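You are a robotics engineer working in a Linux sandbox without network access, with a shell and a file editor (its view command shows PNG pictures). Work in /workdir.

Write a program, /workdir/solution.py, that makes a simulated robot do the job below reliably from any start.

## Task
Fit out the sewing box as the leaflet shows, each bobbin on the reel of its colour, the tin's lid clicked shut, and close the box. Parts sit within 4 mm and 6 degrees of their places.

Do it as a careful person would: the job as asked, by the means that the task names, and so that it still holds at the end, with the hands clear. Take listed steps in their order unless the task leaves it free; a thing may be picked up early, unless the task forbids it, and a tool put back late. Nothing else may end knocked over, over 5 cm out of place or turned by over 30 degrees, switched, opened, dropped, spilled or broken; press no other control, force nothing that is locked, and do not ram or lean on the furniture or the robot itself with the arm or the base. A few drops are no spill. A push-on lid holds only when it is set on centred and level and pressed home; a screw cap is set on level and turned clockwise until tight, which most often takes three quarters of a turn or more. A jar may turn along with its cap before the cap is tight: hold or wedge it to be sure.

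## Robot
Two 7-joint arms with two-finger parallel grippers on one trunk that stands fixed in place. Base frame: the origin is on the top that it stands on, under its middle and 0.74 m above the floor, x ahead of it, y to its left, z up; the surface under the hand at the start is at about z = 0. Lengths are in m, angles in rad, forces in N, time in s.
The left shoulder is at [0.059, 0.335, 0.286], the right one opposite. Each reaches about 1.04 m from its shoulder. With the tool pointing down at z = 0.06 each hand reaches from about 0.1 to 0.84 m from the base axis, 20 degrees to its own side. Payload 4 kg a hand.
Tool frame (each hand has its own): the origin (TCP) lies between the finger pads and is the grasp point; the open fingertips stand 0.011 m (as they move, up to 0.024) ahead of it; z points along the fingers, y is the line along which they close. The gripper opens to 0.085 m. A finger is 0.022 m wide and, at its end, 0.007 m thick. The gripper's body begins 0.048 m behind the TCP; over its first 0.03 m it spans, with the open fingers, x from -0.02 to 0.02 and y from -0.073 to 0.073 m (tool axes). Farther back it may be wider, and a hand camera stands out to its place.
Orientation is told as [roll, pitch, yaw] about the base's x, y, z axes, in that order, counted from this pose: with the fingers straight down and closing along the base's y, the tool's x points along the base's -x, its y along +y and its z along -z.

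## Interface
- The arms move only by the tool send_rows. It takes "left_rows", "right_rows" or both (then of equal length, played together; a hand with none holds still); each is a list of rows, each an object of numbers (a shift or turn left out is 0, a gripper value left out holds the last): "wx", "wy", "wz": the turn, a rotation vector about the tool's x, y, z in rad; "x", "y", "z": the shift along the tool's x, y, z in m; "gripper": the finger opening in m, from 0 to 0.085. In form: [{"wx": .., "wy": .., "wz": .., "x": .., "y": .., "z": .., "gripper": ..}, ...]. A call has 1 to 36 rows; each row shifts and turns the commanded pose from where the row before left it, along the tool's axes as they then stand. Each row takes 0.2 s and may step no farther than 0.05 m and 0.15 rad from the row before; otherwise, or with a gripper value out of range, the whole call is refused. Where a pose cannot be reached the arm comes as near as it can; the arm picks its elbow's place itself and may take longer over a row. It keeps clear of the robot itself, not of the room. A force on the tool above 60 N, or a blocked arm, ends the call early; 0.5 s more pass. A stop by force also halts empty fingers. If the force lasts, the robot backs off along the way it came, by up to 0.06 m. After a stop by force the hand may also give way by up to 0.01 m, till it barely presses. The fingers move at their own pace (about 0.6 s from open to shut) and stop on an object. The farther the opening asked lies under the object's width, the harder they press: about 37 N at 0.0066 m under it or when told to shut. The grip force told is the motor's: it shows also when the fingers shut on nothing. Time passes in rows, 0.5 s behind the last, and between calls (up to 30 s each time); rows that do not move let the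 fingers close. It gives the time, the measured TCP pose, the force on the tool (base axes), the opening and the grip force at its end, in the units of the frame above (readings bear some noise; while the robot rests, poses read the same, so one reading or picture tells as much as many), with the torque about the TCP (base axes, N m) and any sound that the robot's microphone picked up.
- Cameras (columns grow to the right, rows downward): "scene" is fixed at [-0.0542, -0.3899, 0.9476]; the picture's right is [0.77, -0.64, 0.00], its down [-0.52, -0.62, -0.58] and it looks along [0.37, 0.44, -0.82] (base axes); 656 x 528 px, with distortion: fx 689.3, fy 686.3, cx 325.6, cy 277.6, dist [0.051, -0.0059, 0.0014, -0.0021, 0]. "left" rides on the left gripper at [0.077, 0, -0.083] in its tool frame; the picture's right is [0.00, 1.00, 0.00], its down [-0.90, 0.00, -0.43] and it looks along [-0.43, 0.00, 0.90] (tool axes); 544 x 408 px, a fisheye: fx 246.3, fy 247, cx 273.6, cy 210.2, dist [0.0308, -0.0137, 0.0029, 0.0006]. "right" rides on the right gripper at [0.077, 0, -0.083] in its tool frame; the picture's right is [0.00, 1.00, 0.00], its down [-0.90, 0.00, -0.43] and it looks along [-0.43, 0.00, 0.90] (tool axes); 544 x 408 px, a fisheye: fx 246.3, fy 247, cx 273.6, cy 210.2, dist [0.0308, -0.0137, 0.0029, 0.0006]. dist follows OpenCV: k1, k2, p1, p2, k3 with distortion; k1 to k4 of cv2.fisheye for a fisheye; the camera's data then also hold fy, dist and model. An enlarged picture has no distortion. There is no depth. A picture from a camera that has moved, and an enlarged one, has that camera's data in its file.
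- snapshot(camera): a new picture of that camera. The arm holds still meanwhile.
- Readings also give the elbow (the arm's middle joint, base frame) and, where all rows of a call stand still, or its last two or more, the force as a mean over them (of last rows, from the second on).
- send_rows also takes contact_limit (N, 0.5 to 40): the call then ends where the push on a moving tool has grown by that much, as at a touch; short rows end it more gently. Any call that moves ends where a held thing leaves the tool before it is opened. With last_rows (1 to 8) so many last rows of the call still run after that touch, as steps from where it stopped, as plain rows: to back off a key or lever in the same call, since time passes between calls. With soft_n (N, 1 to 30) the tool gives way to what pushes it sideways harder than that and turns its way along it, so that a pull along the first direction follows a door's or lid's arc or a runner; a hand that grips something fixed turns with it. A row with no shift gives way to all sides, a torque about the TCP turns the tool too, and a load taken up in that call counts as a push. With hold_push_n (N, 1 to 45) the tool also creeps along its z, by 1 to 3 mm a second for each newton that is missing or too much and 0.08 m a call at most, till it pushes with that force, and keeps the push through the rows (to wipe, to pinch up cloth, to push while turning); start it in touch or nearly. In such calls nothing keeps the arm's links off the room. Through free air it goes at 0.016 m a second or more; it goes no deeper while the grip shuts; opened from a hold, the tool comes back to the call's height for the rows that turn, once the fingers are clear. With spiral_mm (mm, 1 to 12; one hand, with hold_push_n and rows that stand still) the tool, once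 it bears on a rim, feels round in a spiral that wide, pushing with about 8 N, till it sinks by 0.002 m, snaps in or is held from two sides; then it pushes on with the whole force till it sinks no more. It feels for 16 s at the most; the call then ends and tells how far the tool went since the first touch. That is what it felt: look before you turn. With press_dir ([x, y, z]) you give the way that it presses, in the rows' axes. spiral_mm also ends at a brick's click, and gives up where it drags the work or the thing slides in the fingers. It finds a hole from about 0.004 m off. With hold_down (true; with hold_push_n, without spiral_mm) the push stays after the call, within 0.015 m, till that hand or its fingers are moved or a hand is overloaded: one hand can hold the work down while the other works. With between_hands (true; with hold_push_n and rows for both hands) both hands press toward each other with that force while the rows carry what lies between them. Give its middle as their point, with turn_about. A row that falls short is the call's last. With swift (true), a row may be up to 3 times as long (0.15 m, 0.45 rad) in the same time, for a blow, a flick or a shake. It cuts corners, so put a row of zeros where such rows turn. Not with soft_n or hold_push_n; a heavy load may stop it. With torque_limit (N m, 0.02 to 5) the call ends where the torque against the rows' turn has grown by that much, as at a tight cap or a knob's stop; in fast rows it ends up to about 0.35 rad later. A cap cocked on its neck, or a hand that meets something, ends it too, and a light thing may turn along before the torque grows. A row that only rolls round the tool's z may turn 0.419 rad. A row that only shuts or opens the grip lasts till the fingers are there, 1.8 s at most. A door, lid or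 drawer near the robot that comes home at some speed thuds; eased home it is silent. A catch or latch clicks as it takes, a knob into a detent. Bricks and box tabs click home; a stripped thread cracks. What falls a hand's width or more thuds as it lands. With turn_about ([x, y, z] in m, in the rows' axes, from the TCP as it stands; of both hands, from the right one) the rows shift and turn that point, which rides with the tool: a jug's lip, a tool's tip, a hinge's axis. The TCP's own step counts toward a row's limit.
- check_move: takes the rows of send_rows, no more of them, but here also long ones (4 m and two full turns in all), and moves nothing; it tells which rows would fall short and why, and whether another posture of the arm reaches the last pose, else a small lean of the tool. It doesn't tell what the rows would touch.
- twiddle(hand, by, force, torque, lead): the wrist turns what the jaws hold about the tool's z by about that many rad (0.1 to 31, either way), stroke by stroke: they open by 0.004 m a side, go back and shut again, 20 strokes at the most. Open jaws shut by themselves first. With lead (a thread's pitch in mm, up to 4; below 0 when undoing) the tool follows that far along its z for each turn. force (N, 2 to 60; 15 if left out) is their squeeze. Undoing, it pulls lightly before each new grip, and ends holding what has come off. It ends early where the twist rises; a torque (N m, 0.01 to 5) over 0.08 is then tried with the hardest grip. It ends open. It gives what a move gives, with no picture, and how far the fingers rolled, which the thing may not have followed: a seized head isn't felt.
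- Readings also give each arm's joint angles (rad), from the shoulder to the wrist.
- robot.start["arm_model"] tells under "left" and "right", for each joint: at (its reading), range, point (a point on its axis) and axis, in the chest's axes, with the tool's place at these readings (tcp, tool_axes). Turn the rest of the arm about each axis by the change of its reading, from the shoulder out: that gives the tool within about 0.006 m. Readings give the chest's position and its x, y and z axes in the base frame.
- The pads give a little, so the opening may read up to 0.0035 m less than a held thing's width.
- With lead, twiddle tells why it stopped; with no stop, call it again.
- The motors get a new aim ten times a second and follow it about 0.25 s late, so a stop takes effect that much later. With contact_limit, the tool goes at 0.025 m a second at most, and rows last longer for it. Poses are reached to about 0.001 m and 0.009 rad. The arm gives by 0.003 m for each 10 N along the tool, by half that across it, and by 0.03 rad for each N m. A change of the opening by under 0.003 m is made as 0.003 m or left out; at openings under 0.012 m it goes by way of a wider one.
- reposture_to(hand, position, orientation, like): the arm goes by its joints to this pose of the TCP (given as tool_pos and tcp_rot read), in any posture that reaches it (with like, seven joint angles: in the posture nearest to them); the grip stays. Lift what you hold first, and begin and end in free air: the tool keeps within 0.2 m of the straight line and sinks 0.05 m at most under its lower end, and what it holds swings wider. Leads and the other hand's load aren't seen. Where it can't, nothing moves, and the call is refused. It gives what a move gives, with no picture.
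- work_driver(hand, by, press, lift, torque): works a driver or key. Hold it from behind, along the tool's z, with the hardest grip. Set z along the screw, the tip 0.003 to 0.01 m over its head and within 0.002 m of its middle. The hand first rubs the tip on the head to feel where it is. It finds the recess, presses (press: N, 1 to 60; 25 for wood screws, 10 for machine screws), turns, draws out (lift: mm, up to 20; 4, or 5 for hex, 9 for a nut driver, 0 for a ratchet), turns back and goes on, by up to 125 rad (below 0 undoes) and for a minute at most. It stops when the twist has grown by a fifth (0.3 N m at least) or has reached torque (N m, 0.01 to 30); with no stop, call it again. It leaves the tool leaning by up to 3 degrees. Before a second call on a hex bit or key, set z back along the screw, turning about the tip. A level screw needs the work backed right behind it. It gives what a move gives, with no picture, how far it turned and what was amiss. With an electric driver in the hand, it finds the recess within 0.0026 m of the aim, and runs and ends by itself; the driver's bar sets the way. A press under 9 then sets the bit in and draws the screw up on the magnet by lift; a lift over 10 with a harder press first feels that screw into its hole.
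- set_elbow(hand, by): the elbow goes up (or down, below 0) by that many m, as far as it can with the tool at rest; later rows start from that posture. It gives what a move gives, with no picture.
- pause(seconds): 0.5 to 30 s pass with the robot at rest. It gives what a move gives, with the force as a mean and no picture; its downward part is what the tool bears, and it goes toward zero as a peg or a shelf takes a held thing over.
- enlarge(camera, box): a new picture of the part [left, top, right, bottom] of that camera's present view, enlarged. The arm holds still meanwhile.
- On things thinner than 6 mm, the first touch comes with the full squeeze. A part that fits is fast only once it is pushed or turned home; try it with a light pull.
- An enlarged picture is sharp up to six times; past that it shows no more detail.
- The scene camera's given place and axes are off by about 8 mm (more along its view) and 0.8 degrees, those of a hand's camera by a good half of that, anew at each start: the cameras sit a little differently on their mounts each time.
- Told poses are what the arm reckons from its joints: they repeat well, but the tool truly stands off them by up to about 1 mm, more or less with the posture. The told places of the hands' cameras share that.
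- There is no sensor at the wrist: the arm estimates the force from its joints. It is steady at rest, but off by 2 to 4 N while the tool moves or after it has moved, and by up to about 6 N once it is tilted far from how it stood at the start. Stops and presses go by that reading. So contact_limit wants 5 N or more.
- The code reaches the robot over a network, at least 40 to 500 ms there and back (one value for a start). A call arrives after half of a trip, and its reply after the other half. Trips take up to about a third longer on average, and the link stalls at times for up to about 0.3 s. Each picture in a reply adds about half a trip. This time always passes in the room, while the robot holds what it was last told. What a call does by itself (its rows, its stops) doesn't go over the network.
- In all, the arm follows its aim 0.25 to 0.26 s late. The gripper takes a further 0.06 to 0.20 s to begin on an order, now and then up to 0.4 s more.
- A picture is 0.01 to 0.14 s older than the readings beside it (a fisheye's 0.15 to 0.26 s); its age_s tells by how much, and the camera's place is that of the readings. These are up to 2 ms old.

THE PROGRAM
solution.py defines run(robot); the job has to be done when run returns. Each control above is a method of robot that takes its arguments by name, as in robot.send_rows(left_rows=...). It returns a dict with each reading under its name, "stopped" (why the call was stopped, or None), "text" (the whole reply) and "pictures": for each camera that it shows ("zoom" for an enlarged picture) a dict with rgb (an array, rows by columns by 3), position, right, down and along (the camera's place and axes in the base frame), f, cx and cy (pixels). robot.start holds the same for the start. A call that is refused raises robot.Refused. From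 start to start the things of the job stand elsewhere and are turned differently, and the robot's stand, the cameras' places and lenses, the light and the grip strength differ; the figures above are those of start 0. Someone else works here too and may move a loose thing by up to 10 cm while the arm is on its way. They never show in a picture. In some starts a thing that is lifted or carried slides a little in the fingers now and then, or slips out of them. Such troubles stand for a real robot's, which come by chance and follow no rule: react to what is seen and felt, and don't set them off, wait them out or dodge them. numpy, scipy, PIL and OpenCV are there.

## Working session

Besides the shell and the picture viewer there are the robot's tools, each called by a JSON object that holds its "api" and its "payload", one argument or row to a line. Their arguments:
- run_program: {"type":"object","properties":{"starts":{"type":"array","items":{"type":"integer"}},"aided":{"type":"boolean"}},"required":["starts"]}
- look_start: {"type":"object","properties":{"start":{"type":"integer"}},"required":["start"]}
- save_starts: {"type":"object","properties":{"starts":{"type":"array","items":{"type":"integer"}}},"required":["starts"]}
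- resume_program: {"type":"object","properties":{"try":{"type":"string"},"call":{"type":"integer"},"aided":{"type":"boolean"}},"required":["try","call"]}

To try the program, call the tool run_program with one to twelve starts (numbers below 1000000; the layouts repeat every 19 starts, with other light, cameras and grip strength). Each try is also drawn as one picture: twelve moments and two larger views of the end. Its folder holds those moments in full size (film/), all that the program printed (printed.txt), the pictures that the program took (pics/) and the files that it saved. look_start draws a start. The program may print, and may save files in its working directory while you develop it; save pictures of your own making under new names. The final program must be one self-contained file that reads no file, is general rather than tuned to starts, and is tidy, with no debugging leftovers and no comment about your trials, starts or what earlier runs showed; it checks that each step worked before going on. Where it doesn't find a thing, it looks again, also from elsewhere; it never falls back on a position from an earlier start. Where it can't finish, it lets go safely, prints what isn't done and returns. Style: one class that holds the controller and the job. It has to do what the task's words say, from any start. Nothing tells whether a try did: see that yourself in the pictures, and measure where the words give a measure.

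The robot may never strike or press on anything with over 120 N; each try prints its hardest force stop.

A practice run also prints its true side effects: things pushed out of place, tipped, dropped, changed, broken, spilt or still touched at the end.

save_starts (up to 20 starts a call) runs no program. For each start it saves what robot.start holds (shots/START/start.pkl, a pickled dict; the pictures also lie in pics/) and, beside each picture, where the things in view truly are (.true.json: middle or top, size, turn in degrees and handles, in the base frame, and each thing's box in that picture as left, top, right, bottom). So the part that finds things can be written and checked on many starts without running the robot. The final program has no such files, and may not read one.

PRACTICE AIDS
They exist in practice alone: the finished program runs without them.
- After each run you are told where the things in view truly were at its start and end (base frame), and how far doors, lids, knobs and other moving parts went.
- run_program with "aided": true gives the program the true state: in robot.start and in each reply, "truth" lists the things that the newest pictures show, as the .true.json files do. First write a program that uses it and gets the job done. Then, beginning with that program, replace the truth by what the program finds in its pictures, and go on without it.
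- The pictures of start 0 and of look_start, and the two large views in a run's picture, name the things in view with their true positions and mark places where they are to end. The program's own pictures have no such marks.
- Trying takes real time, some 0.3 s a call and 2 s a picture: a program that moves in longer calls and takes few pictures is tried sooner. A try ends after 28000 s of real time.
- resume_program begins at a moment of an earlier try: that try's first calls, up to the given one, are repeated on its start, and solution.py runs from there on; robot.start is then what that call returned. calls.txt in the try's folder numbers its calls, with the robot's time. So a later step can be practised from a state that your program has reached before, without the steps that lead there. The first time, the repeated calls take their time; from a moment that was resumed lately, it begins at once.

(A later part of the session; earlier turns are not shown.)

```bash
cd /workdir; mkdir -p dev; cat > dev/base.py <<'EOF'
import numpy as np, cv2, pickle
from scipy.spatial.transform import Rotation as Rot
from PIL import Image
R0=np.diag([-1.,1.,-1.])
def rmat(rpy): return Rot.from_euler('xyz',rpy).as_matrix()@R0
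class B:
    def __init__(s,robot):
        s.r=robot; s.last=robot.start; s.n=0
    def pose(s,h):
        return np.array(s.last[h+'_tool_pos']), rmat(s.last[h+'_tcp_rot'])
    def rows(s,h,p,R,step=0.04,astep=0.12,grip=None,n=None):
        p0,Ra=s.pose(h)
        w=Rot.from_matrix(Ra.T@R).as_rotvec()
        n=n or int(max(1,np.ceil(np.linalg.norm(p-p0)/step),np.ceil(np.linalg.norm(w)/astep)))
        out=[];Rc=Ra
        for i in range(n):
            d=Rc.T@((p-p0)/n)
            row=dict(x=float(d[0]),y=float(d[1]),z=float(d[2]),wx=float(w[0]/n),wy=float(w[1]/n),wz=float(w[2]/n))
            if grip is not None: row['gripper']=grip
            out.append(row); Rc=Rc@Rot.from_rotvec(w/n).as_matrix()
        return out
    def go(s,h,p,rpy=(0,0,0),grip=None,step=0.04,**k):
        rows=s.rows(h,np.array(p,float),rmat(rpy),grip=grip,step=step)
        s.last=s.r.send_rows(**{h+'_rows':rows},**k)
        print('go',h,np.round(p,4),np.round(rpy,3),'->',s.last[h+'_tool_pos'],s.last[h+'_tcp_rot'],s.last[h+'_ft_force'],s.last['stopped'],s.last['time'],list(s.last.get('pictures',{})))
        return s.last
    def save(s,name,pic):
        Image.fromarray(pic['rgb']).save(name+'.png')
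        pickle.dump(pic,open(name+'.pkl','wb'))
    def snap(s,cam,name):
        r=s.r.snapshot(camera=cam); s.save(name,r['pictures'][cam]); return r['pictures'][cam]
    def zoom(s,cam,box,name):
        r=s.r.enlarge(camera=cam,box=[int(b) for b in box]); p=r['pictures']['zoom']; s.save(name,p)
        print(name,box,{k:(v if k!='rgb' else v.shape) for k,v in p.items()}, r.get('time'))
        return p
EOF
cat dev/base.py > solution.py; cat >> solution.py <<'EOF'
def run(robot):
    b=B(robot)
    r=b.go('left',[0.51,0.19,0.33])
    print(r['text']); print(r.keys())
    b.go('left',[0.36,0.2,0.30],(0,-0.45,0))
    b.go('left',[0.36,0.2,0.25],(0,-0.6,0),)
    b.snap('left','l0')
    r=robot.enlarge(camera='left',box=[130,20,420,260]); print(r['text'], r.keys())
    b.save('z0',r['pictures']['zoom'])
    b.zoom('left',[130,20,280,140],'z1')
    b.zoom('left',[270,20,420,140],'z2')
    b.zoom('left',[130,140,280,260],'z3')
    b.zoom('left',[270,140,420,260],'z4')
    b.snap('scene','s0')
EOF
```

```text
(no output)
```

{"api": "run_program", "payload": {
  "starts": [0],
  "aided": true
}}

```text
start 0: the program ran to its end; ended at 6 s after 10 calls; force stops 0; side effects: none; picture: runs/002_start0/film.png
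truly, at the start (base frame, m): sewing box middle [0.285, 0.185, 0.018], turned -90.0 degrees; long divider middle [0.484, 0.49, 0.026], turned -87.0 degrees; short divider middle [0.45, 0.488, 0.026], turned -87.0 degrees; short divider middle [0.416, 0.486, 0.026], turned -87.0 degrees; peg rail middle [0.357, -0.113, 0.034], turned -92.0 degrees; cotton reel middle [0.433, -0.042, 0.022], turned 144.0 degrees; full bobbin middle [0.287, -0.342, 0.006], turned -38.0 degrees; cotton reel middle [0.424, 0.159, 0.022], turned -18.0 degrees; full bobbin middle [0.13, -0.125, 0.006], turned -11.0 degrees; cotton reel middle [0.245, -0.145, 0.022], turned -136.0 degrees; full bobbin middle [0.229, 0.01, 0.006], turned 89.0 degrees; cotton reel middle [0.109, 0.167, 0.022], turned -173.0 degrees; full bobbin middle [0.455, -0.102, 0.006], turned 33.0 degrees; cotton reel middle [0.43, 0.108, 0.022], turned 127.0 degrees; full bobbin middle [0.28, 0.351, 0.006], turned -77.0 degrees; felt pincushion middle [0.434, 0.356, 0.018], turned -89.0 degrees
truly, at the end (base frame, m): sewing box middle [0.285, 0.185, 0.018], turned -90.0 degrees; long divider middle [0.484, 0.49, 0.026], turned -87.0 degrees; short divider middle [0.45, 0.488, 0.026], turned -87.0 degrees; short divider middle [0.416, 0.486, 0.026], turned -87.0 degrees; peg rail middle [0.357, -0.113, 0.034], turned -92.0 degrees; cotton reel middle [0.433, -0.042, 0.022], turned 144.0 degrees; full bobbin middle [0.287, -0.342, 0.006], turned -38.0 degrees; cotton reel middle [0.424, 0.159, 0.022], turned -18.0 degrees; full bobbin middle [0.13, -0.125, 0.006], turned -11.0 degrees; cotton reel middle [0.245, -0.145, 0.022], turned -136.0 degrees; full bobbin middle [0.229, 0.01, 0.006], turned 89.0 degrees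; cotton reel middle [0.109, 0.167, 0.022], turned -173.0 degrees; full bobbin middle [0.455, -0.102, 0.006], turned 33.0 degrees; cotton reel middle [0.43, 0.108, 0.022], turned 127.0 degrees; full bobbin middle [0.28, 0.351, 0.006], turned -77.0 degrees; felt pincushion middle [0.434, 0.356, 0.018], turned -89.0 degrees
w: [0.2501, 0.3671, 0.6601]
right_tool_pos: [0.5067, -0.1943, 0.2524]
right_tcp_rot: [0.0, 0.0, 0.002]
right_ft_force: [0.0, -0.1, 0.3]
right_wrist_torque: [0.04, 0.0, -0.02]
right_gripper_width: 0.0851
right_grip_force: 0.0
right_joint angles: [-0.236, 0.567, -0.871, 1.48, 0.44, 1.3, 2.468]
right_elbow: [0.274, -0.3891, 0.643]
left joints allow a turn about the tool's z of: [1.047, -6.109]
chest position: [-0.0001, -0.0001, 0.2858]
chest axes: [[1.0, 0.0, 0.0], [0.0, 1.0, 0.0], [0.0, 0.0, 1.0]]
dict_keys(['stopped', 'text', 'time', 'left_tool_pos', 'left_tcp_rot', 'left_ft_force', 'left_wrist_torque', 'left_gripper_width', 'left_grip_force', 'left_joint angles', 'left_elbow', 'right_tool_pos', 'right_tcp_rot', 'right_ft_force', 'right_wrist_torque', 'right_gripper_width', 'right_grip_force', 'right_joint angles', 'right_elbow', "left joints allow a turn about the tool's z of", 'chest position', 'chest axes', 'truth', 'pictures'])
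go left [0.36 0.2  0.3 ] [ 0.   -0.45  0.  ] -> [0.3603, 0.2013, 0.3001] [0.004, -0.45, 0.004] [-1.3, 0.1, -1.4] None 2.5 []
go left [0.36 0.2  0.25] [ 0.  -0.6  0. ] -> [0.3591, 0.1991, 0.2505] [0.005, -0.597, -0.003] [-0.3, 0.8, 0.7] None 3.5 []
1.30 times; it has an f, cx and cy of its own dict_keys(['stopped', 'text', '1.30 times; it has an f, cx and cy of its own', 'truth', 'pictures'])
z1 [130, 20, 280, 140] {'position': array([0.2489, 0.1995, 0.2755]), 'right': array([0.0011, 1.    , 0.0028]), 'down': array([ 0.5061, -0.0029,  0.8625]), 'along': array([ 8.625e-01,  5.000e-04, -5.062e-01]), 'f': 623.7, 'cx': 523.9, 'cy': 708.8, 'age_s': 0.157, 'rgb': (544, 544, 3)} None
z2 [270, 20, 420, 140] {'position': array([0.2489, 0.1995, 0.2755]), 'right': array([0.001 , 1.    , 0.0027]), 'down': array([ 0.5063, -0.0029,  0.8624]), 'along': array([ 8.624e-01,  5.000e-04, -5.063e-01]), 'f': 617.8, 'cx': 10.9, 'cy': 706.9, 'age_s': 0.161, 'rgb': (544, 544, 3)} None
z3 [130, 140, 280, 260] {'position': array([0.2489, 0.1995, 0.2755]), 'right': array([0.0011, 1.    , 0.0028]), 'down': array([ 0.5063, -0.0029,  0.8624]), 'along': array([ 8.624e-01,  5.000e-04, -5.063e-01]), 'f': 778.8, 'cx': 523.0, 'cy': 310.1, 'age_s': 0.164, 'rgb': (544, 544, 3)} None
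z4 [270, 140, 420, 260] {'position': array([0.2489, 0.1995, 0.2755]), 'right': array([0.001 , 1.    , 0.0028]), 'down': array([ 0.5062, -0.0029,  0.8624]), 'along': array([ 8.624e-01,  5.000e-04, -5.062e-01]), 'f': 773.6, 'cx': 11.4, 'cy': 310.3, 'age_s': 0.157, 'rgb': (544, 544, 3)} None
```

```bash
cd /workdir; ls -R runs/002_start0; cat runs/002_start0/printed.txt | head -40; cat runs/002_start0/calls.txt
```

```text
runs/002_start0:
calls.txt
film
film.png
l0.pkl
l0.png
pics
printed.txt
s0.pkl
s0.png
solution.py
z0.pkl
z0.png
z1.pkl
z1.png
z2.pkl
z2.png
z3.pkl
z3.png
z4.pkl
z4.png

runs/002_start0/film:
00_0s.png
01_0s.png
02_5s.png
03_5s.png
04_5s.png
05_5s.png
06_6s.png
07_6s.png
08_6s.png
09_6s.png
10_6s.png
11_6s.png

runs/002_start0/pics:
000_left.json
000_left.png
000_right.json
000_right.png
000_scene.json
000_scene.png
004_left.json
004_left.png
005_zoom.json
005_zoom.png
006_zoom.json
006_zoom.png
007_zoom.json
007_zoom.png
008_zoom.json
008_zoom.png
010_zoom.json
010_zoom.png
011_scene.json
011_scene.png
go left [0.51 0.19 0.33] [0 0 0] -> [0.51, 0.1898, 0.3299] [-0.002, -0.003, 0.0] [2.4, -0.6, -0.7] None 1.0 []
time: 1.0
left_tool_pos: [0.51, 0.1898, 0.3299]
left_tcp_rot: [-0.002, -0.003, 0.0]
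left_ft_force: [2.4, -0.6, -0.7]
left_wrist_torque: [-0.03, 0.28, 0.15]
left_gripper_width: 0.0851
left_grip_force: 0.0
left_joint angles: [-0.155, 0.489, -0.771, 1.281, 0.335, 1.497, 2.562]
left_elbow: [0.2501, 0.3671, 0.6601]
right_tool_pos: [0.5067, -0.1943, 0.2524]
right_tcp_rot: [0.0, 0.0, 0.002]
right_ft_force: [0.0, -0.1, 0.3]
right_wrist_torque: [0.04, 0.0, -0.02]
right_gripper_width: 0.0851
right_grip_force: 0.0
right_joint angles: [-0.236, 0.567, -0.871, 1.48, 0.44, 1.3, 2.468]
right_elbow: [0.274, -0.3891, 0.643]
left joints allow a turn about the tool's z of: [1.047, -6.109]
chest position: [-0.0001, -0.0001, 0.2858]
chest axes: [[1.0, 0.0, 0.0], [0.0, 1.0, 0.0], [0.0, 0.0, 1.0]]
dict_keys(['stopped', 'text', 'time', 'left_tool_pos', 'left_tcp_rot', 'left_ft_force', 'left_wrist_torque', 'left_gripper_width', 'left_grip_force', 'left_joint angles', 'left_elbow', 'right_tool_pos', 'right_tcp_rot', 'right_ft_force', 'right_wrist_torque', 'right_gripper_width', 'right_grip_force', 'right_joint angles', 'right_elbow', "left joints allow a turn about the tool's z of", 'chest position', 'chest axes', 'truth', 'pictures'])
go left [0.36 0.2  0.3 ] [ 0.   -0.45  0.  ] -> [0.3603, 0.2013, 0.3001] [0.004, -0.45, 0.004] [-1.3, 0.1, -1.4] None 2.5 []
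go left [0.36 0.2  0.25] [ 0.  -0.6  0. ] -> [0.3591, 0.1991, 0.2505] [0.005, -0.597, -0.003] [-0.3, 0.8, 0.7] None 3.5 []
1.30 times; it has an f, cx and cy of its own dict_keys(['stopped', 'text', '1.30 times; it has an f, cx and cy of its own', 'truth', 'pictures'])
z1 [130, 20, 280, 140] {'position': array([0.2489, 0.1995, 0.2755]), 'right': array([0.0011, 1.    , 0.0028]), 'down': array([ 0.5061, -0.0029,  0.8625]), 'along': array([ 8.625e-01,  5.000e-04, -5.062e-01]), 'f': 623.7, 'cx': 523.9, 'cy': 708.8, 'age_s': 0.157, 'rgb': (544, 544, 3)} None
z2 [270, 20, 420, 140] {'position': array([0.2489, 0.1995, 0.2755]), 'right': array([0.001 , 1.    , 0.0027]), 'down': array([ 0.5063, -0.0029,  0.8624]), 'along': array([ 8.624e-01,  5.000e-04, -5.063e-01]), 'f': 617.8, 'cx': 10.9, 'cy': 706.9, 'age_s': 0.161, 'rgb': (544, 544, 3)} None
z3 [130, 140, 280, 260] {'position': array([0.2489, 0.1995, 0.2755]), 'right': array([0.0011, 1.    , 0.0028]), 'down': array([ 0.5063, -0.0029,  0.8624]), 'along': array([ 8.624e-01,  5.000e-04, -5.063e-01]), 'f': 778.8, 'cx': 523.0, 'cy': 310.1, 'age_s': 0.164, 'rgb': (544, 544, 3)} None
z4 [270, 140, 420, 260] {'position': array([0.2489, 0.1995, 0.2755]), 'right': array([0.001 , 1.    , 0.0028]), 'down': array([ 0.5062, -0.0029,  0.8624]), 'along': array([ 8.624e-01,  5.000e-04, -5.062e-01]), 'f': 773.6, 'cx': 11.4, 'cy': 310.3, 'age_s': 0.157, 'rgb': (544, 544, 3)} None
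1 1.0 s send_rows
2 2.5 s send_rows
3 3.5 s send_rows
4 3.6 s snapshot
5 4.0 s enlarge
6 4.3 s enlarge
7 4.7 s enlarge
8 5.1 s enlarge
9 5.4 s enlarge
10 5.8 s snapshot
```

View /workdir/runs/002_start0/film.png

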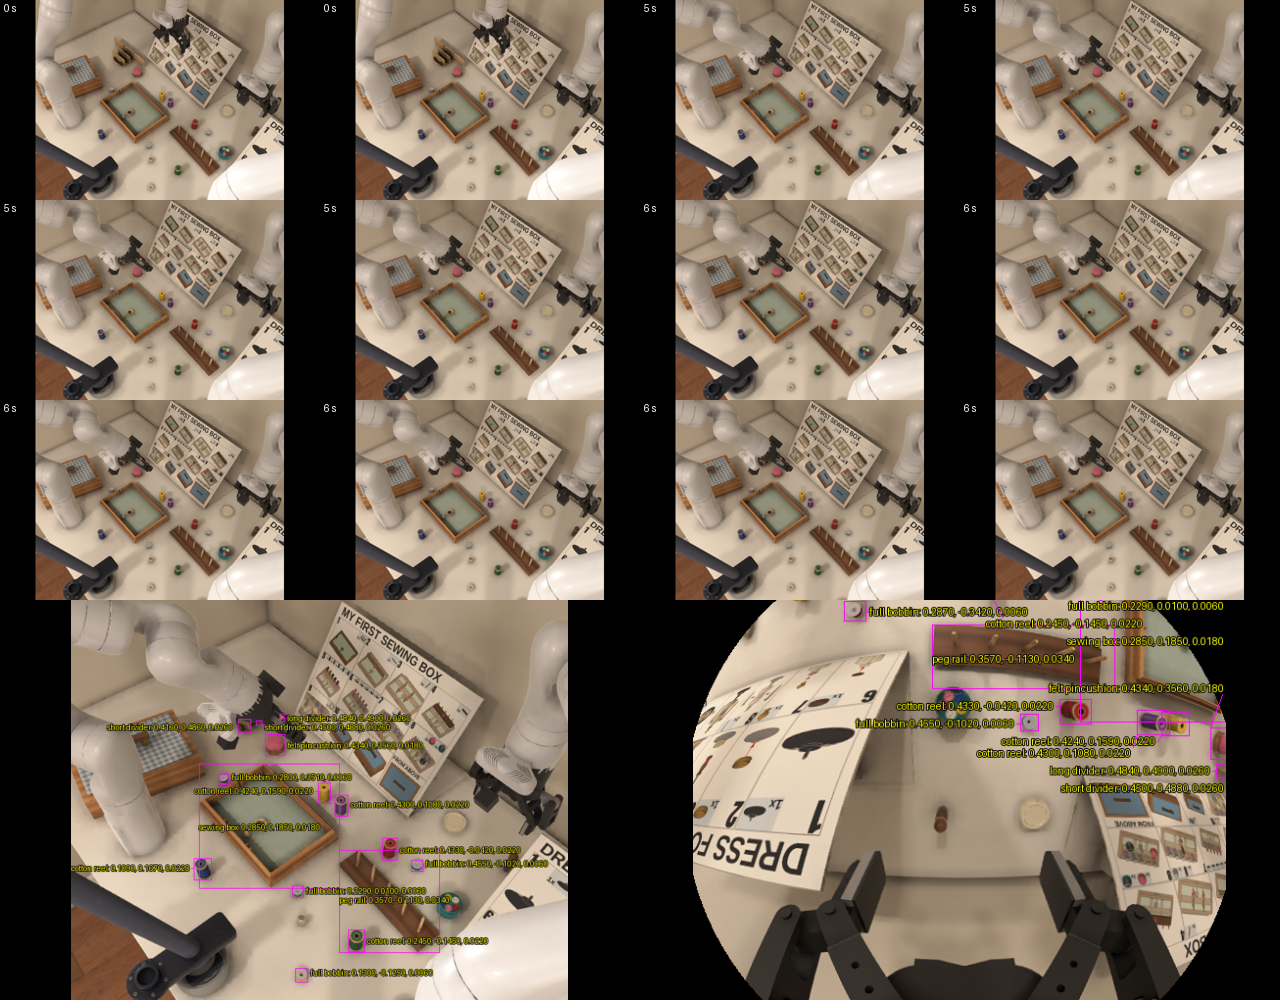

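```bash
cd /workdir/runs/002_start0; python3 -c "
from PIL import Image
W=Image.new('RGB',(544*3,544*2))
for k,n in enumerate(['l0','z2','z1','z0','z4','z3']):
    W.paste(Image.open(n+'.png').rotate(180),((k%3)*544,(1-k//3)*544))
W.save('/tmp/a.png')"
```

```text
(no output)
```

View /tmp/a.png

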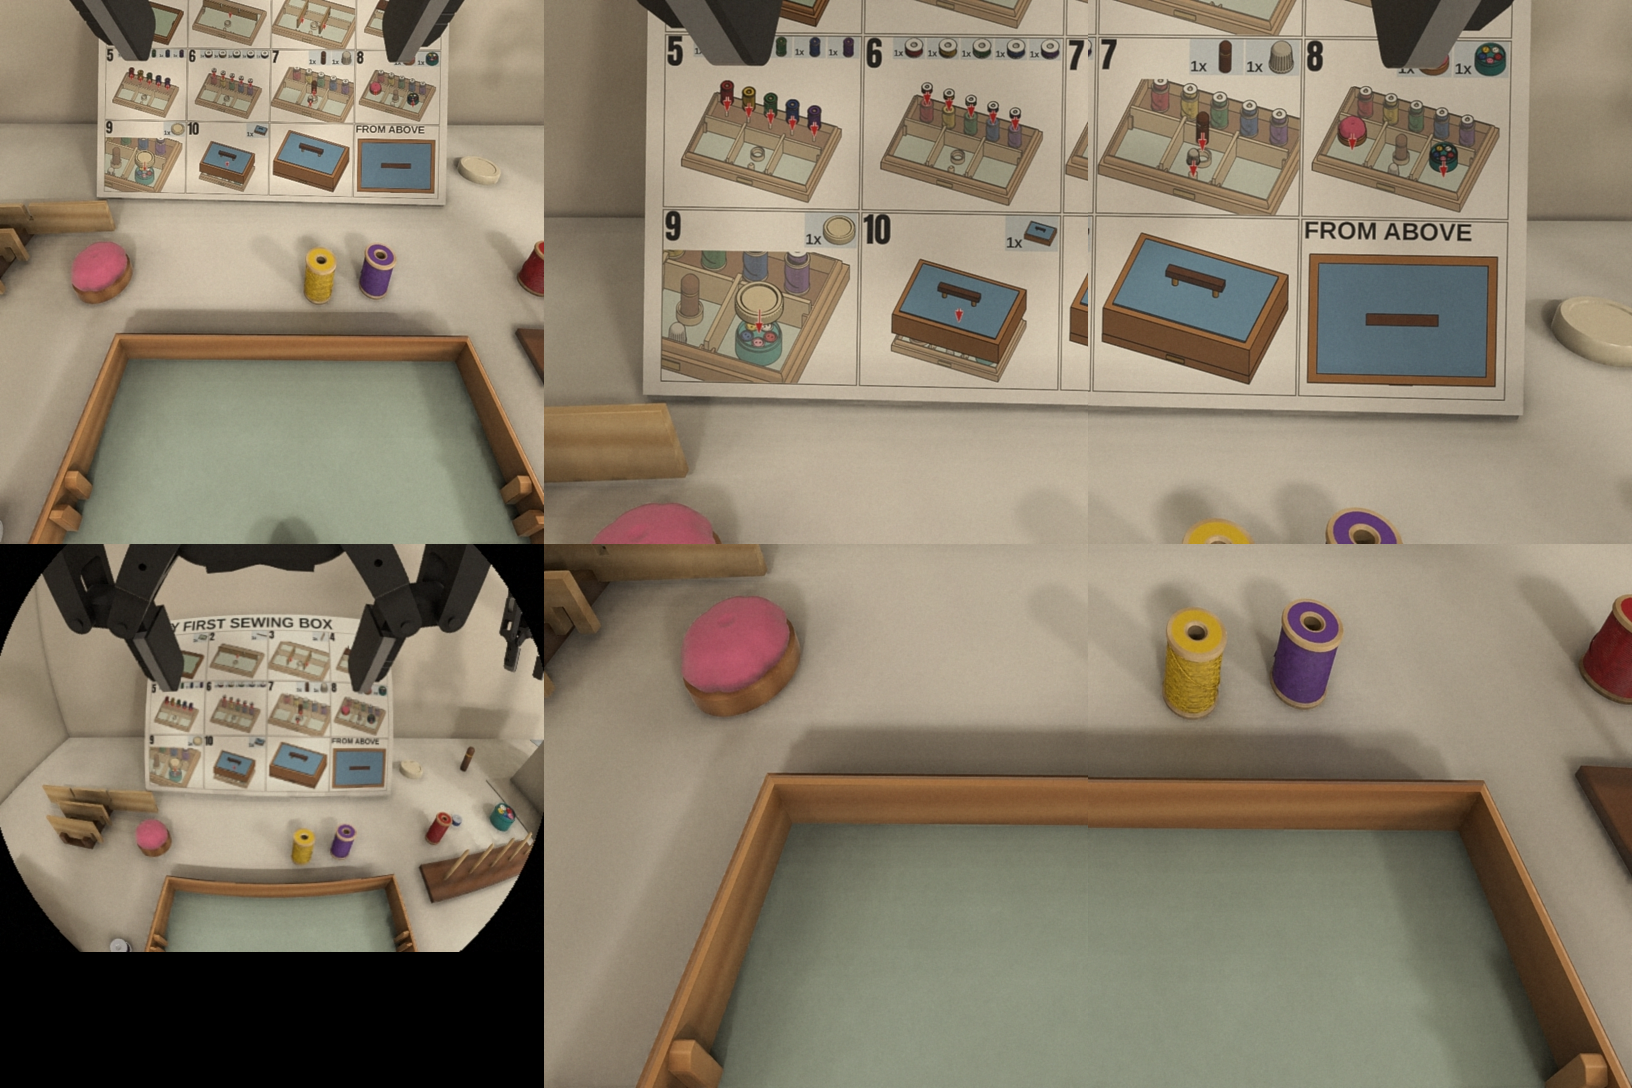

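```bash
cd /workdir; cat >> dev/base.py <<'EOF'
def project(pic,P):
    P=np.atleast_2d(np.array(P,float))-pic['position']
    x,y,z=P@pic['right'],P@pic['down'],P@pic['along']
    fy=pic.get('fy',pic['f'])
    if pic.get('model')=='fisheye':
        r=np.hypot(x,y)+1e-12; th=np.arctan2(r,z); k=pic['dist']
        d=th*(1+k[0]*th**2+k[1]*th**4+k[2]*th**6+k[3]*th**8)
        a,b=x/r*d,y/r*d
    else:
        a,b=x/z,y/z
        if pic.get('model')=='radial':
            k1,k2,p1,p2,k3=pic['dist']; r2=a*a+b*b; g=1+k1*r2+k2*r2*r2+k3*r2**3
            a,b=a*g+2*p1*a*b+p2*(r2+2*a*a),b*g+p1*(r2+2*b*b)+2*p2*a*b
    return np.stack([pic['f']*a+pic['cx'],fy*b+pic['cy']],1)
def zoomat(b,cam,pic,P,half,name):
    u,v=project(pic,P)[0]
    H,W=pic['rgb'].shape[:2]
    u=min(max(u,half),W-half); v=min(max(v,half),H-half)
    return b.zoom(cam,[u-half,v-half,u+half,v+half],name)
EOF
cat dev/base.py > solution.py; cat >> solution.py <<'EOF'
def run(robot):
    b=B(robot)
    b.go('left',[0.51,0.19,0.33])
    b.go('left',[0.36,0.2,0.30],(0,-0.45,0))
    b.go('left',[0.43,0.2,0.25],(0,-0.8,0),)
    b.snap('left','l0')
    b.go('left',[0.45,0.2,0.33],(0,-0.8,0),)
    p=b.snap('left','l1')
    for i,u in enumerate([160,235,310,385]):
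        for j,v in enumerate([90,150,210]):
            b.zoom('left',[u-45,v-45,u+45,v+45],f'p{j}{i}')
EOF
```

```text
(no output)
```

{"api": "run_program", "payload": {
  "starts": [0]
}}

```text
start 0: the program ran to its end; ended at 10 s after 18 calls; force stops 0; side effects: none; picture: runs/003_start0/film.png
truly, at the start (base frame, m): sewing box middle [0.285, 0.185, 0.018], turned -90.0 degrees; long divider middle [0.484, 0.49, 0.026], turned -87.0 degrees; short divider middle [0.45, 0.488, 0.026], turned -87.0 degrees; short divider middle [0.416, 0.486, 0.026], turned -87.0 degrees; peg rail middle [0.357, -0.113, 0.034], turned -92.0 degrees; cotton reel middle [0.433, -0.042, 0.022], turned 144.0 degrees; full bobbin middle [0.287, -0.342, 0.006], turned -38.0 degrees; cotton reel middle [0.424, 0.159, 0.022], turned -18.0 degrees; full bobbin middle [0.13, -0.125, 0.006], turned -11.0 degrees; cotton reel middle [0.245, -0.145, 0.022], turned -136.0 degrees; full bobbin middle [0.229, 0.01, 0.006], turned 89.0 degrees; cotton reel middle [0.109, 0.167, 0.022], turned -173.0 degrees; full bobbin middle [0.455, -0.102, 0.006], turned 33.0 degrees; cotton reel middle [0.43, 0.108, 0.022], turned 127.0 degrees; full bobbin middle [0.28, 0.351, 0.006], turned -77.0 degrees; felt pincushion middle [0.434, 0.356, 0.018], turned -89.0 degrees
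truly, at the end (base frame, m): sewing box middle [0.285, 0.185, 0.018], turned -90.0 degrees; long divider middle [0.484, 0.49, 0.026], turned -87.0 degrees; short divider middle [0.45, 0.488, 0.026], turned -87.0 degrees; short divider middle [0.416, 0.486, 0.026], turned -87.0 degrees; peg rail middle [0.357, -0.113, 0.034], turned -92.0 degrees; cotton reel middle [0.433, -0.042, 0.022], turned 144.0 degrees; full bobbin middle [0.287, -0.342, 0.006], turned -38.0 degrees; cotton reel middle [0.424, 0.159, 0.022], turned -18.0 degrees; full bobbin middle [0.13, -0.125, 0.006], turned -11.0 degrees; cotton reel middle [0.245, -0.145, 0.022], turned -136.0 degrees; full bobbin middle [0.229, 0.01, 0.006], turned 89.0 degrees; cotton reel middle [0.109, 0.167, 0.022], turned -173.0 degrees; full bobbin middle [0.455, -0.102, 0.006], turned 33.0 degrees; cotton reel middle [0.43, 0.108, 0.022], turned 127.0 degrees; full bobbin middle [0.28, 0.351, 0.006], turned -77.0 degrees; felt pincushion middle [0.434, 0.356, 0.018], turned -89.0 degrees
along': array([ 9.480e-01, -4.000e-04, -3.185e-01]), 'f': 1085.6, 'cx': 479.8, 'cy': 884.1, 'age_s': 0.181, 'rgb': (544, 544, 3)} None
p11 [190, 105, 280, 195] {'position': array([0.3365, 0.2012, 0.3319]), 'right': array([-8.0e-04,  1.0e+00, -3.7e-03]), 'down': array([0.3186, 0.0038, 0.9479]), 'along': array([ 9.479e-01, -4.000e-04, -3.186e-01]), 'f': 1335.8, 'cx': 503.2, 'cy': 626.5, 'age_s': 0.164, 'rgb': (544, 544, 3)} None
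p21 [190, 165, 280, 255] {'position': array([0.3365, 0.2012, 0.3319]), 'right': array([-8.0e-04,  1.0e+00, -3.7e-03]), 'down': array([0.3186, 0.0038, 0.9479]), 'along': array([ 9.479e-01, -4.000e-04, -3.186e-01]), 'f': 1424.1, 'cx': 506.4, 'cy': 272.9, 'age_s': 0.177, 'rgb': (544, 544, 3)} None
p02 [265, 45, 355, 135] {'position': array([0.3365, 0.2012, 0.3319]), 'right': array([-8.0e-04,  1.0e+00, -3.7e-03]), 'down': array([0.3186, 0.0038, 0.9479]), 'along': array([ 9.479e-01, -4.000e-04, -3.186e-01]), 'f': 1090.2, 'cx': 75.2, 'cy': 885.5, 'age_s': 0.181, 'rgb': (544, 544, 3)} None
p12 [265, 105, 355, 195] {'position': array([0.3365, 0.2012, 0.3319]), 'right': array([-8.0e-04,  1.0e+00, -3.7e-03]), 'down': array([0.3186, 0.0038, 0.9479]), 'along': array([ 9.479e-01, -4.000e-04, -3.185e-01]), 'f': 1339.2, 'cx': 53.3, 'cy': 626.7, 'age_s': 0.161, 'rgb': (544, 544, 3)} None
p22 [265, 165, 355, 255] {'position': array([0.3365, 0.2012, 0.3319]), 'right': array([-8.0e-04,  1.0e+00, -3.7e-03]), 'down': array([0.3186, 0.0038, 0.9479]), 'along': array([ 9.479e-01, -4.000e-04, -3.186e-01]), 'f': 1428.0, 'cx': 50.2, 'cy': 272.9, 'age_s': 0.171, 'rgb': (544, 544, 3)} None
p03 [340, 45, 430, 135] {'position': array([0.3365, 0.2012, 0.3319]), 'right': array([-8.0e-04,  1.0e+00, -3.7e-03]), 'down': array([0.3185, 0.0038, 0.9479]), 'along': array([ 9.479e-01, -4.000e-04, -3.185e-01]), 'f': 899.6, 'cx': -251.1, 'cy': 832.3, 'age_s': 0.184, 'rgb': (544, 544, 3)} None
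p13 [340, 105, 430, 195] {'position': array([0.3365, 0.2012, 0.3319]), 'right': array([-8.0e-04,  1.0e+00, -3.7e-03]), 'down': array([0.3186, 0.0038, 0.9479]), 'along': array([ 9.479e-01, -4.000e-04, -3.186e-01]), 'f': 1077.9, 'cx': -297.5, 'cy': 587.7, 'age_s': 0.161, 'rgb': (544, 544, 3)} None
p23 [340, 165, 430, 255] {'position': array([0.3365, 0.2012, 0.3319]), 'right': array([-8.0e-04,  1.0e+00, -3.7e-03]), 'down': array([0.3186, 0.0038, 0.9479]), 'along': array([ 9.479e-01, -4.000e-04, -3.186e-01]), 'f': 1181.7, 'cx': -326.1, 'cy': 273.1, 'age_s': 0.164, 'rgb': (544, 544, 3)} None
```

```bash
cd /workdir/runs/003_start0; python3 -c "
from PIL import Image
W=Image.new('RGB',(544*4,544*3))
for i in range(4):
  for j in range(3):
    W.paste(Image.open(f'p{j}{i}.png'),(i*544,j*544))
W.rotate(180).save('/tmp/a.png')"
```

```text
(no output)
```

View /tmp/a.png

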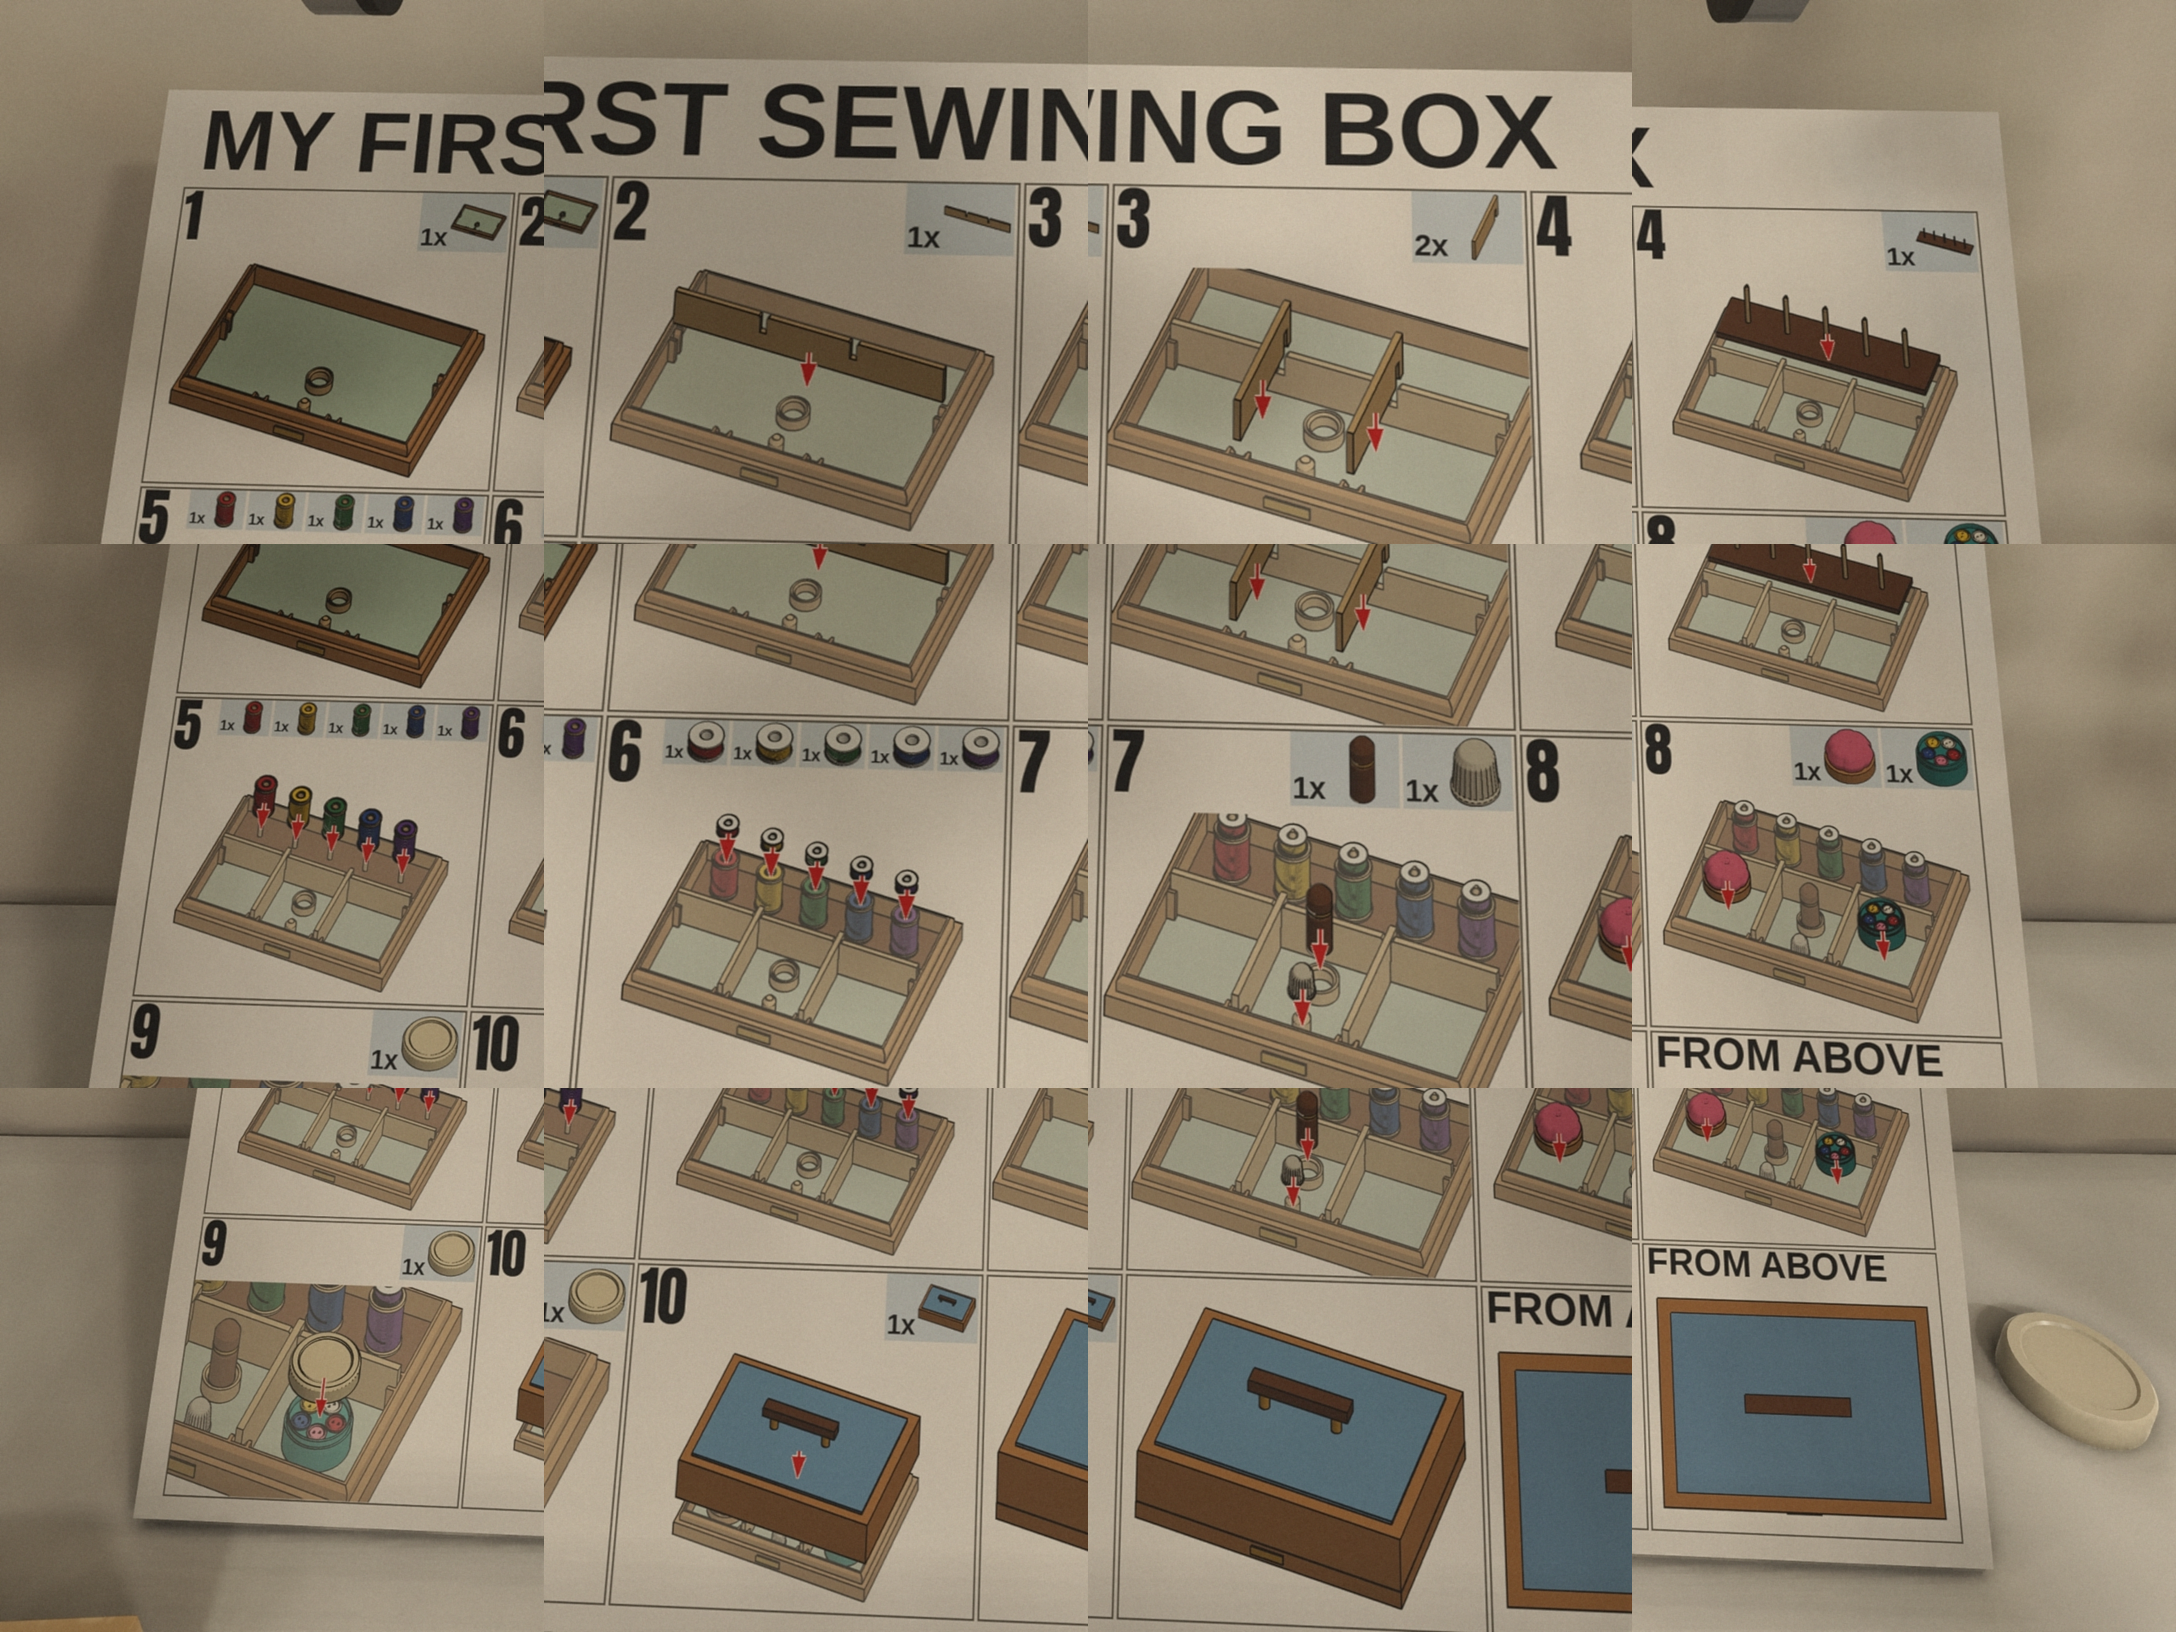

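```bash
cd /workdir; sed -i "s/        print(name,box,{k:(v if k!='rgb' else v.shape) for k,v in p.items()}, r.get('time'))/        p['tool']=s.pose(cam) if cam!='scene' else None; s.save(name,p)/" dev/base.py
python3 - <<'EOF'
s=open('/workdir/dev/base.py').read()
s=s.replace("r=s.r.snapshot(camera=cam); s.save(name,r['pictures'][cam]); return r['pictures'][cam]","r=s.r.snapshot(camera=cam); p=r['pictures'][cam]; p['tool']=s.pose(cam) if cam!='scene' else None; s.save(name,p); return p")
s=s.replace("        print('go',h,","        s.log.append(('go',h,").replace("list(s.last.get('pictures',{})))","list(s.last.get('pictures',{})))); print(*s.log[-1],file=open('log.txt','a'))").replace("s.n=0","s.log=[]")
s+='''
def view(b,h,target,dist,yaw,elev,name,half=None,off=0.3):
    """camera at dist from target; elev: angle of the sight line from the vertical"""
    pitch=0.444-off-elev
    R=rmat((0,pitch,yaw))
    d=np.array([np.sin(elev)*np.cos(yaw),np.sin(elev)*np.sin(yaw),-np.cos(elev)])
    cam=np.array(target)-dist*d
    b.go(h,cam-R@np.array([0.077,0,-0.083]),(0,pitch,yaw))
    p=b.snap(h,name)
    if half: zoomat(b,h,p,target,half,name+'z')
    return p
'''
open('/workdir/dev/base.py','w').write(s)
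EOF
cat dev/base.py > solution.py; cat >> solution.py <<'EOF'
def run(robot):
    b=B(robot)
    b.go('left',[0.45,0.19,0.33])
    b.go('right',[0.40,-0.25,0.33])
    C=[0.285,0.185,0.02]
    p=view(b,'left',C,0.33,0,0.0,'box0',110,off=0.2)
    for i,(dx,dy) in enumerate([(-.05,-.08),(-.05,0),(-.05,.08),(.04,-.08),(.04,0.08)]):
        zoomat(b,'left',p,[0.285+dx,0.185+dy,0.02],45,f'box0_{i}')
    p=view(b,'left',C,0.3,-1.5,0.7,'box1',90)
    zoomat(b,'left',p,[0.285,0.06,0.02],45,'box1_0');zoomat(b,'left',p,[0.23,0.185,0.02],45,'box1_1')
    b.go('left',[0.35,0.25,0.3],(0,0,-0.7))
    p=view(b,'left',C,0.3,0,0.6,'box2',110)
    zoomat(b,'left',p,[0.21,0.185,0.02],45,'box2_0');zoomat(b,'left',p,[0.21,0.3,0.02],45,'box2_1')
    p=view(b,'left',[0.45,0.488,0.02],0.28,0,0.8,'div0',70)
    zoomat(b,'left',p,[0.43,0.488,0.02],45,'div0_0')
    p=view(b,'left',[0.45,0.488,0.02],0.28,0,0.0,'div1',100,off=0.2)
    p=view(b,'left',[0.45,0.488,0.02],0.28,0.8,0.7,'div2',70)
    b.go('left',[0.42,0.5,0.33],(0,0,0.4))
    p=view(b,'left',[0.27,0.58,0.05],0.33,0.5,0.0,'lid0',140,off=0.2)
    b.go('left',[0.42,0.45,0.33],(0,0,1.0))
    p=view(b,'left',[0.27,0.58,0.05],0.3,1.9,0.7,'lid1',110)
    zoomat(b,'left',p,[0.27,0.58,0.07],45,'lid1_0')
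    b.go('left',[0.42,0.45,0.33],(0,0,1.0))
    p=view(b,'right',[0.357,-0.113,0.03],0.28,0,0.8,'rail0',100)
    zoomat(b,'right',p,[0.357,-0.113,0.04],45,'rail0_0')
    zoomat(b,'right',p,[0.44,-0.08,0.02],45,'rail0_1')
    zoomat(b,'right',p,[0.43,-0.2,0.02],45,'rail0_2')
    zoomat(b,'right',p,[0.6,-0.14,0.02],45,'rail0_3')
    p=view(b,'right',[0.357,-0.113,0.03],0.28,0,0.0,'rail1',100,off=0.2)
    zoomat(b,'right',p,[0.44,-0.08,0.02],45,'rail1_1')
    zoomat(b,'right',p,[0.43,-0.2,0.02],45,'rail1_2')
    p=view(b,'right',[0.18,-0.05,0.01],0.22,1.3,0.7,'th0',45)
    zoomat(b,'right',p,[0.229,0.01,0.006],45,'th0_1')
    b.snap('scene','s0')
EOF
```

```text
(no output)
```

{"api": "run_program", "payload": {
  "starts": [0]
}}

```text
start 0: the program ran to its end; ended at 56 s after 58 calls; force stops 0; side effects: none; picture: runs/004_start0/film.png
truly, at the start (base frame, m): sewing box middle [0.285, 0.185, 0.018], turned -90.0 degrees; long divider middle [0.484, 0.49, 0.026], turned -87.0 degrees; short divider middle [0.45, 0.488, 0.026], turned -87.0 degrees; short divider middle [0.416, 0.486, 0.026], turned -87.0 degrees; peg rail middle [0.357, -0.113, 0.034], turned -92.0 degrees; cotton reel middle [0.433, -0.042, 0.022], turned 144.0 degrees; full bobbin middle [0.287, -0.342, 0.006], turned -38.0 degrees; cotton reel middle [0.424, 0.159, 0.022], turned -18.0 degrees; full bobbin middle [0.13, -0.125, 0.006], turned -11.0 degrees; cotton reel middle [0.245, -0.145, 0.022], turned -136.0 degrees; full bobbin middle [0.229, 0.01, 0.006], turned 89.0 degrees; cotton reel middle [0.109, 0.167, 0.022], turned -173.0 degrees; full bobbin middle [0.455, -0.102, 0.006], turned 33.0 degrees; cotton reel middle [0.43, 0.108, 0.022], turned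 127.0 degrees; full bobbin middle [0.28, 0.351, 0.006], turned -77.0 degrees; felt pincushion middle [0.434, 0.356, 0.018], turned -89.0 degrees
truly, at the end (base frame, m): sewing box middle [0.285, 0.185, 0.018], turned -90.0 degrees; long divider middle [0.484, 0.49, 0.026], turned -87.0 degrees; short divider middle [0.45, 0.488, 0.026], turned -87.0 degrees; short divider middle [0.416, 0.486, 0.026], turned -87.0 degrees; peg rail middle [0.357, -0.113, 0.034], turned -92.0 degrees; cotton reel middle [0.433, -0.042, 0.022], turned 144.0 degrees; full bobbin middle [0.287, -0.342, 0.006], turned -38.0 degrees; cotton reel middle [0.424, 0.159, 0.022], turned -18.0 degrees; full bobbin middle [0.13, -0.125, 0.006], turned -11.0 degrees; cotton reel middle [0.245, -0.145, 0.022], turned -136.0 degrees; full bobbin middle [0.229, 0.01, 0.006], turned 89.0 degrees; cotton reel middle [0.109, 0.167, 0.022], turned -173.0 degrees; full bobbin middle [0.455, -0.102, 0.006], turned 33.0 degrees; cotton reel middle [0.43, 0.108, 0.022], turned 127.0 degrees; full bobbin middle [0.28, 0.351, 0.006], turned -77.0 degrees; felt pincushion middle [0.434, 0.356, 0.018], turned -89.0 degrees
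```

```bash
cd /workdir; cat > dev/mont.py <<'EOF'
import sys
from PIL import Image, ImageDraw
def mont(files,out='/tmp/a.png',cols=3,rot=True,size=544):
    rows=(len(files)+cols-1)//cols
    W=Image.new('RGB',(size*cols,size*rows))
    for k,f in enumerate(files):
        im=Image.open(f).convert('RGB')
        if rot: im=im.rotate(180)
        if max(im.size)!=size: im=im.resize((size,im.size[1]*size//im.size[0]))
        ImageDraw.Draw(im).text((3,3),f.split('/')[-1],fill=(255,255,0))
        W.paste(im,((k%cols)*size,(k//cols)*size))
    W.save(out)
if __name__=='__main__':
    a=sys.argv[1:]; kw={}
    while '=' in a[0]:
        k,v=a.pop(0).split('='); kw[k]=v if k=='out' else int(v)
    mont(a,**kw)
EOF
cd runs/004_start0; cat log.txt; python3 ../../dev/mont.py box0z.png box0_[0-4].png box1z.png box1_?.png box2z.png box2_?.png
```

```text
go left [0.45 0.19 0.33] [0 0 0] -> [0.4492, 0.1904, 0.3303] [0.0, -0.002, 0.0] [1.8, -0.5, 1.5] None 1.4 []
go right [ 0.4  -0.25  0.33] [0 0 0] -> [0.3998, -0.2503, 0.3309] [0.0, -0.005, 0.002] [1.5, 1.0, -1.5] None 2.8 []
go left [0.3397 0.185  0.2509] [0.    0.244 0.   ] -> [0.3396, 0.1854, 0.2511] [0.0, 0.241, 0.0] [1.8, -0.5, 1.4] None 4.3 []
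go left [0.2791 0.2688 0.2196] [ 0.    -0.556 -1.5  ] -> [0.2797, 0.2682, 0.2196] [0.0, -0.56, -1.496] [1.8, 0.0, -0.2] None 11.9 []
go left [0.35 0.25 0.3 ] [ 0.   0.  -0.7] -> [0.3493, 0.2496, 0.2999] [0.0, 0.009, -0.703] [0.6, 0.4, 1.0] None 16.3 []
go left [0.2213 0.185  0.227 ] [ 0.    -0.456  0.   ] -> [0.2221, 0.1848, 0.2268] [0.004, -0.466, -0.002] [0.6, 0.3, 0.9] None 18.4 []
go left [0.3608 0.488  0.1963] [ 0.    -0.656  0.   ] -> [0.24, 0.2245, 0.2222] [0.002, -0.481, -0.005] [1.9, -1.1, -0.4] None 21.9 []
go left [0.5047 0.488  0.2009] [0.    0.244 0.   ] -> [0.5041, 0.4883, 0.2014] [-0.01, 0.248, -0.002] [1.1, -1.9, 1.4] None 26.1 []
go left [0.4004 0.4369 0.2043] [ 0.    -0.556  0.8  ] -> [0.4001, 0.4373, 0.2036] [0.002, -0.569, 0.798] [-0.3, -0.3, 0.7] None 29.8 []
go left [0.42 0.5  0.33] [0.  0.  0.4] -> [0.4205, 0.5006, 0.3298] [-0.002, 0.002, 0.407] [1.5, -0.1, -0.6] None 32.8 []
go left [0.318  0.6062 0.2809] [0.    0.244 0.5  ] -> [0.3177, 0.606, 0.2802] [0.0, 0.244, 0.494] [1.2, -2.4, 1.7] None 34.3 []
go left [0.42 0.45 0.33] [0. 0. 1.] -> [0.4208, 0.4491, 0.3303] [0.005, -0.005, 1.004] [0.6, -0.5, 0.2] None 36.8 []
go left [0.2972 0.5005 0.2496] [ 0.    -0.556  1.9  ] -> [0.2973, 0.5015, 0.2493] [-0.007, -0.552, 1.897] [1.2, -2.3, 1.8] None 39.2 []
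go left [0.42 0.45 0.33] [0. 0. 1.] -> [0.4212, 0.4505, 0.3297] [0.004, 0.011, 1.005] [-0.1, -1.4, 1.1] None 43.0 []
go right [ 0.2678 -0.113   0.2063] [ 0.    -0.656  0.   ] -> [0.2682, -0.1124, 0.2059] [-0.006, -0.661, -0.002] [1.3, -0.5, 0.0] None 44.9 []
go right [ 0.4117 -0.113   0.2109] [0.    0.244 0.   ] -> [0.4116, -0.1124, 0.2107] [0.005, 0.251, 0.007] [-0.2, 2.8, -0.5] None 50.6 []
go right [ 0.1713 -0.0813  0.1484] [ 0.    -0.556  1.3  ] -> [0.3456, -0.102, 0.1943] [0.094, 0.038, 0.339] [1.6, -0.4, 0.1] None 54.1 []
```

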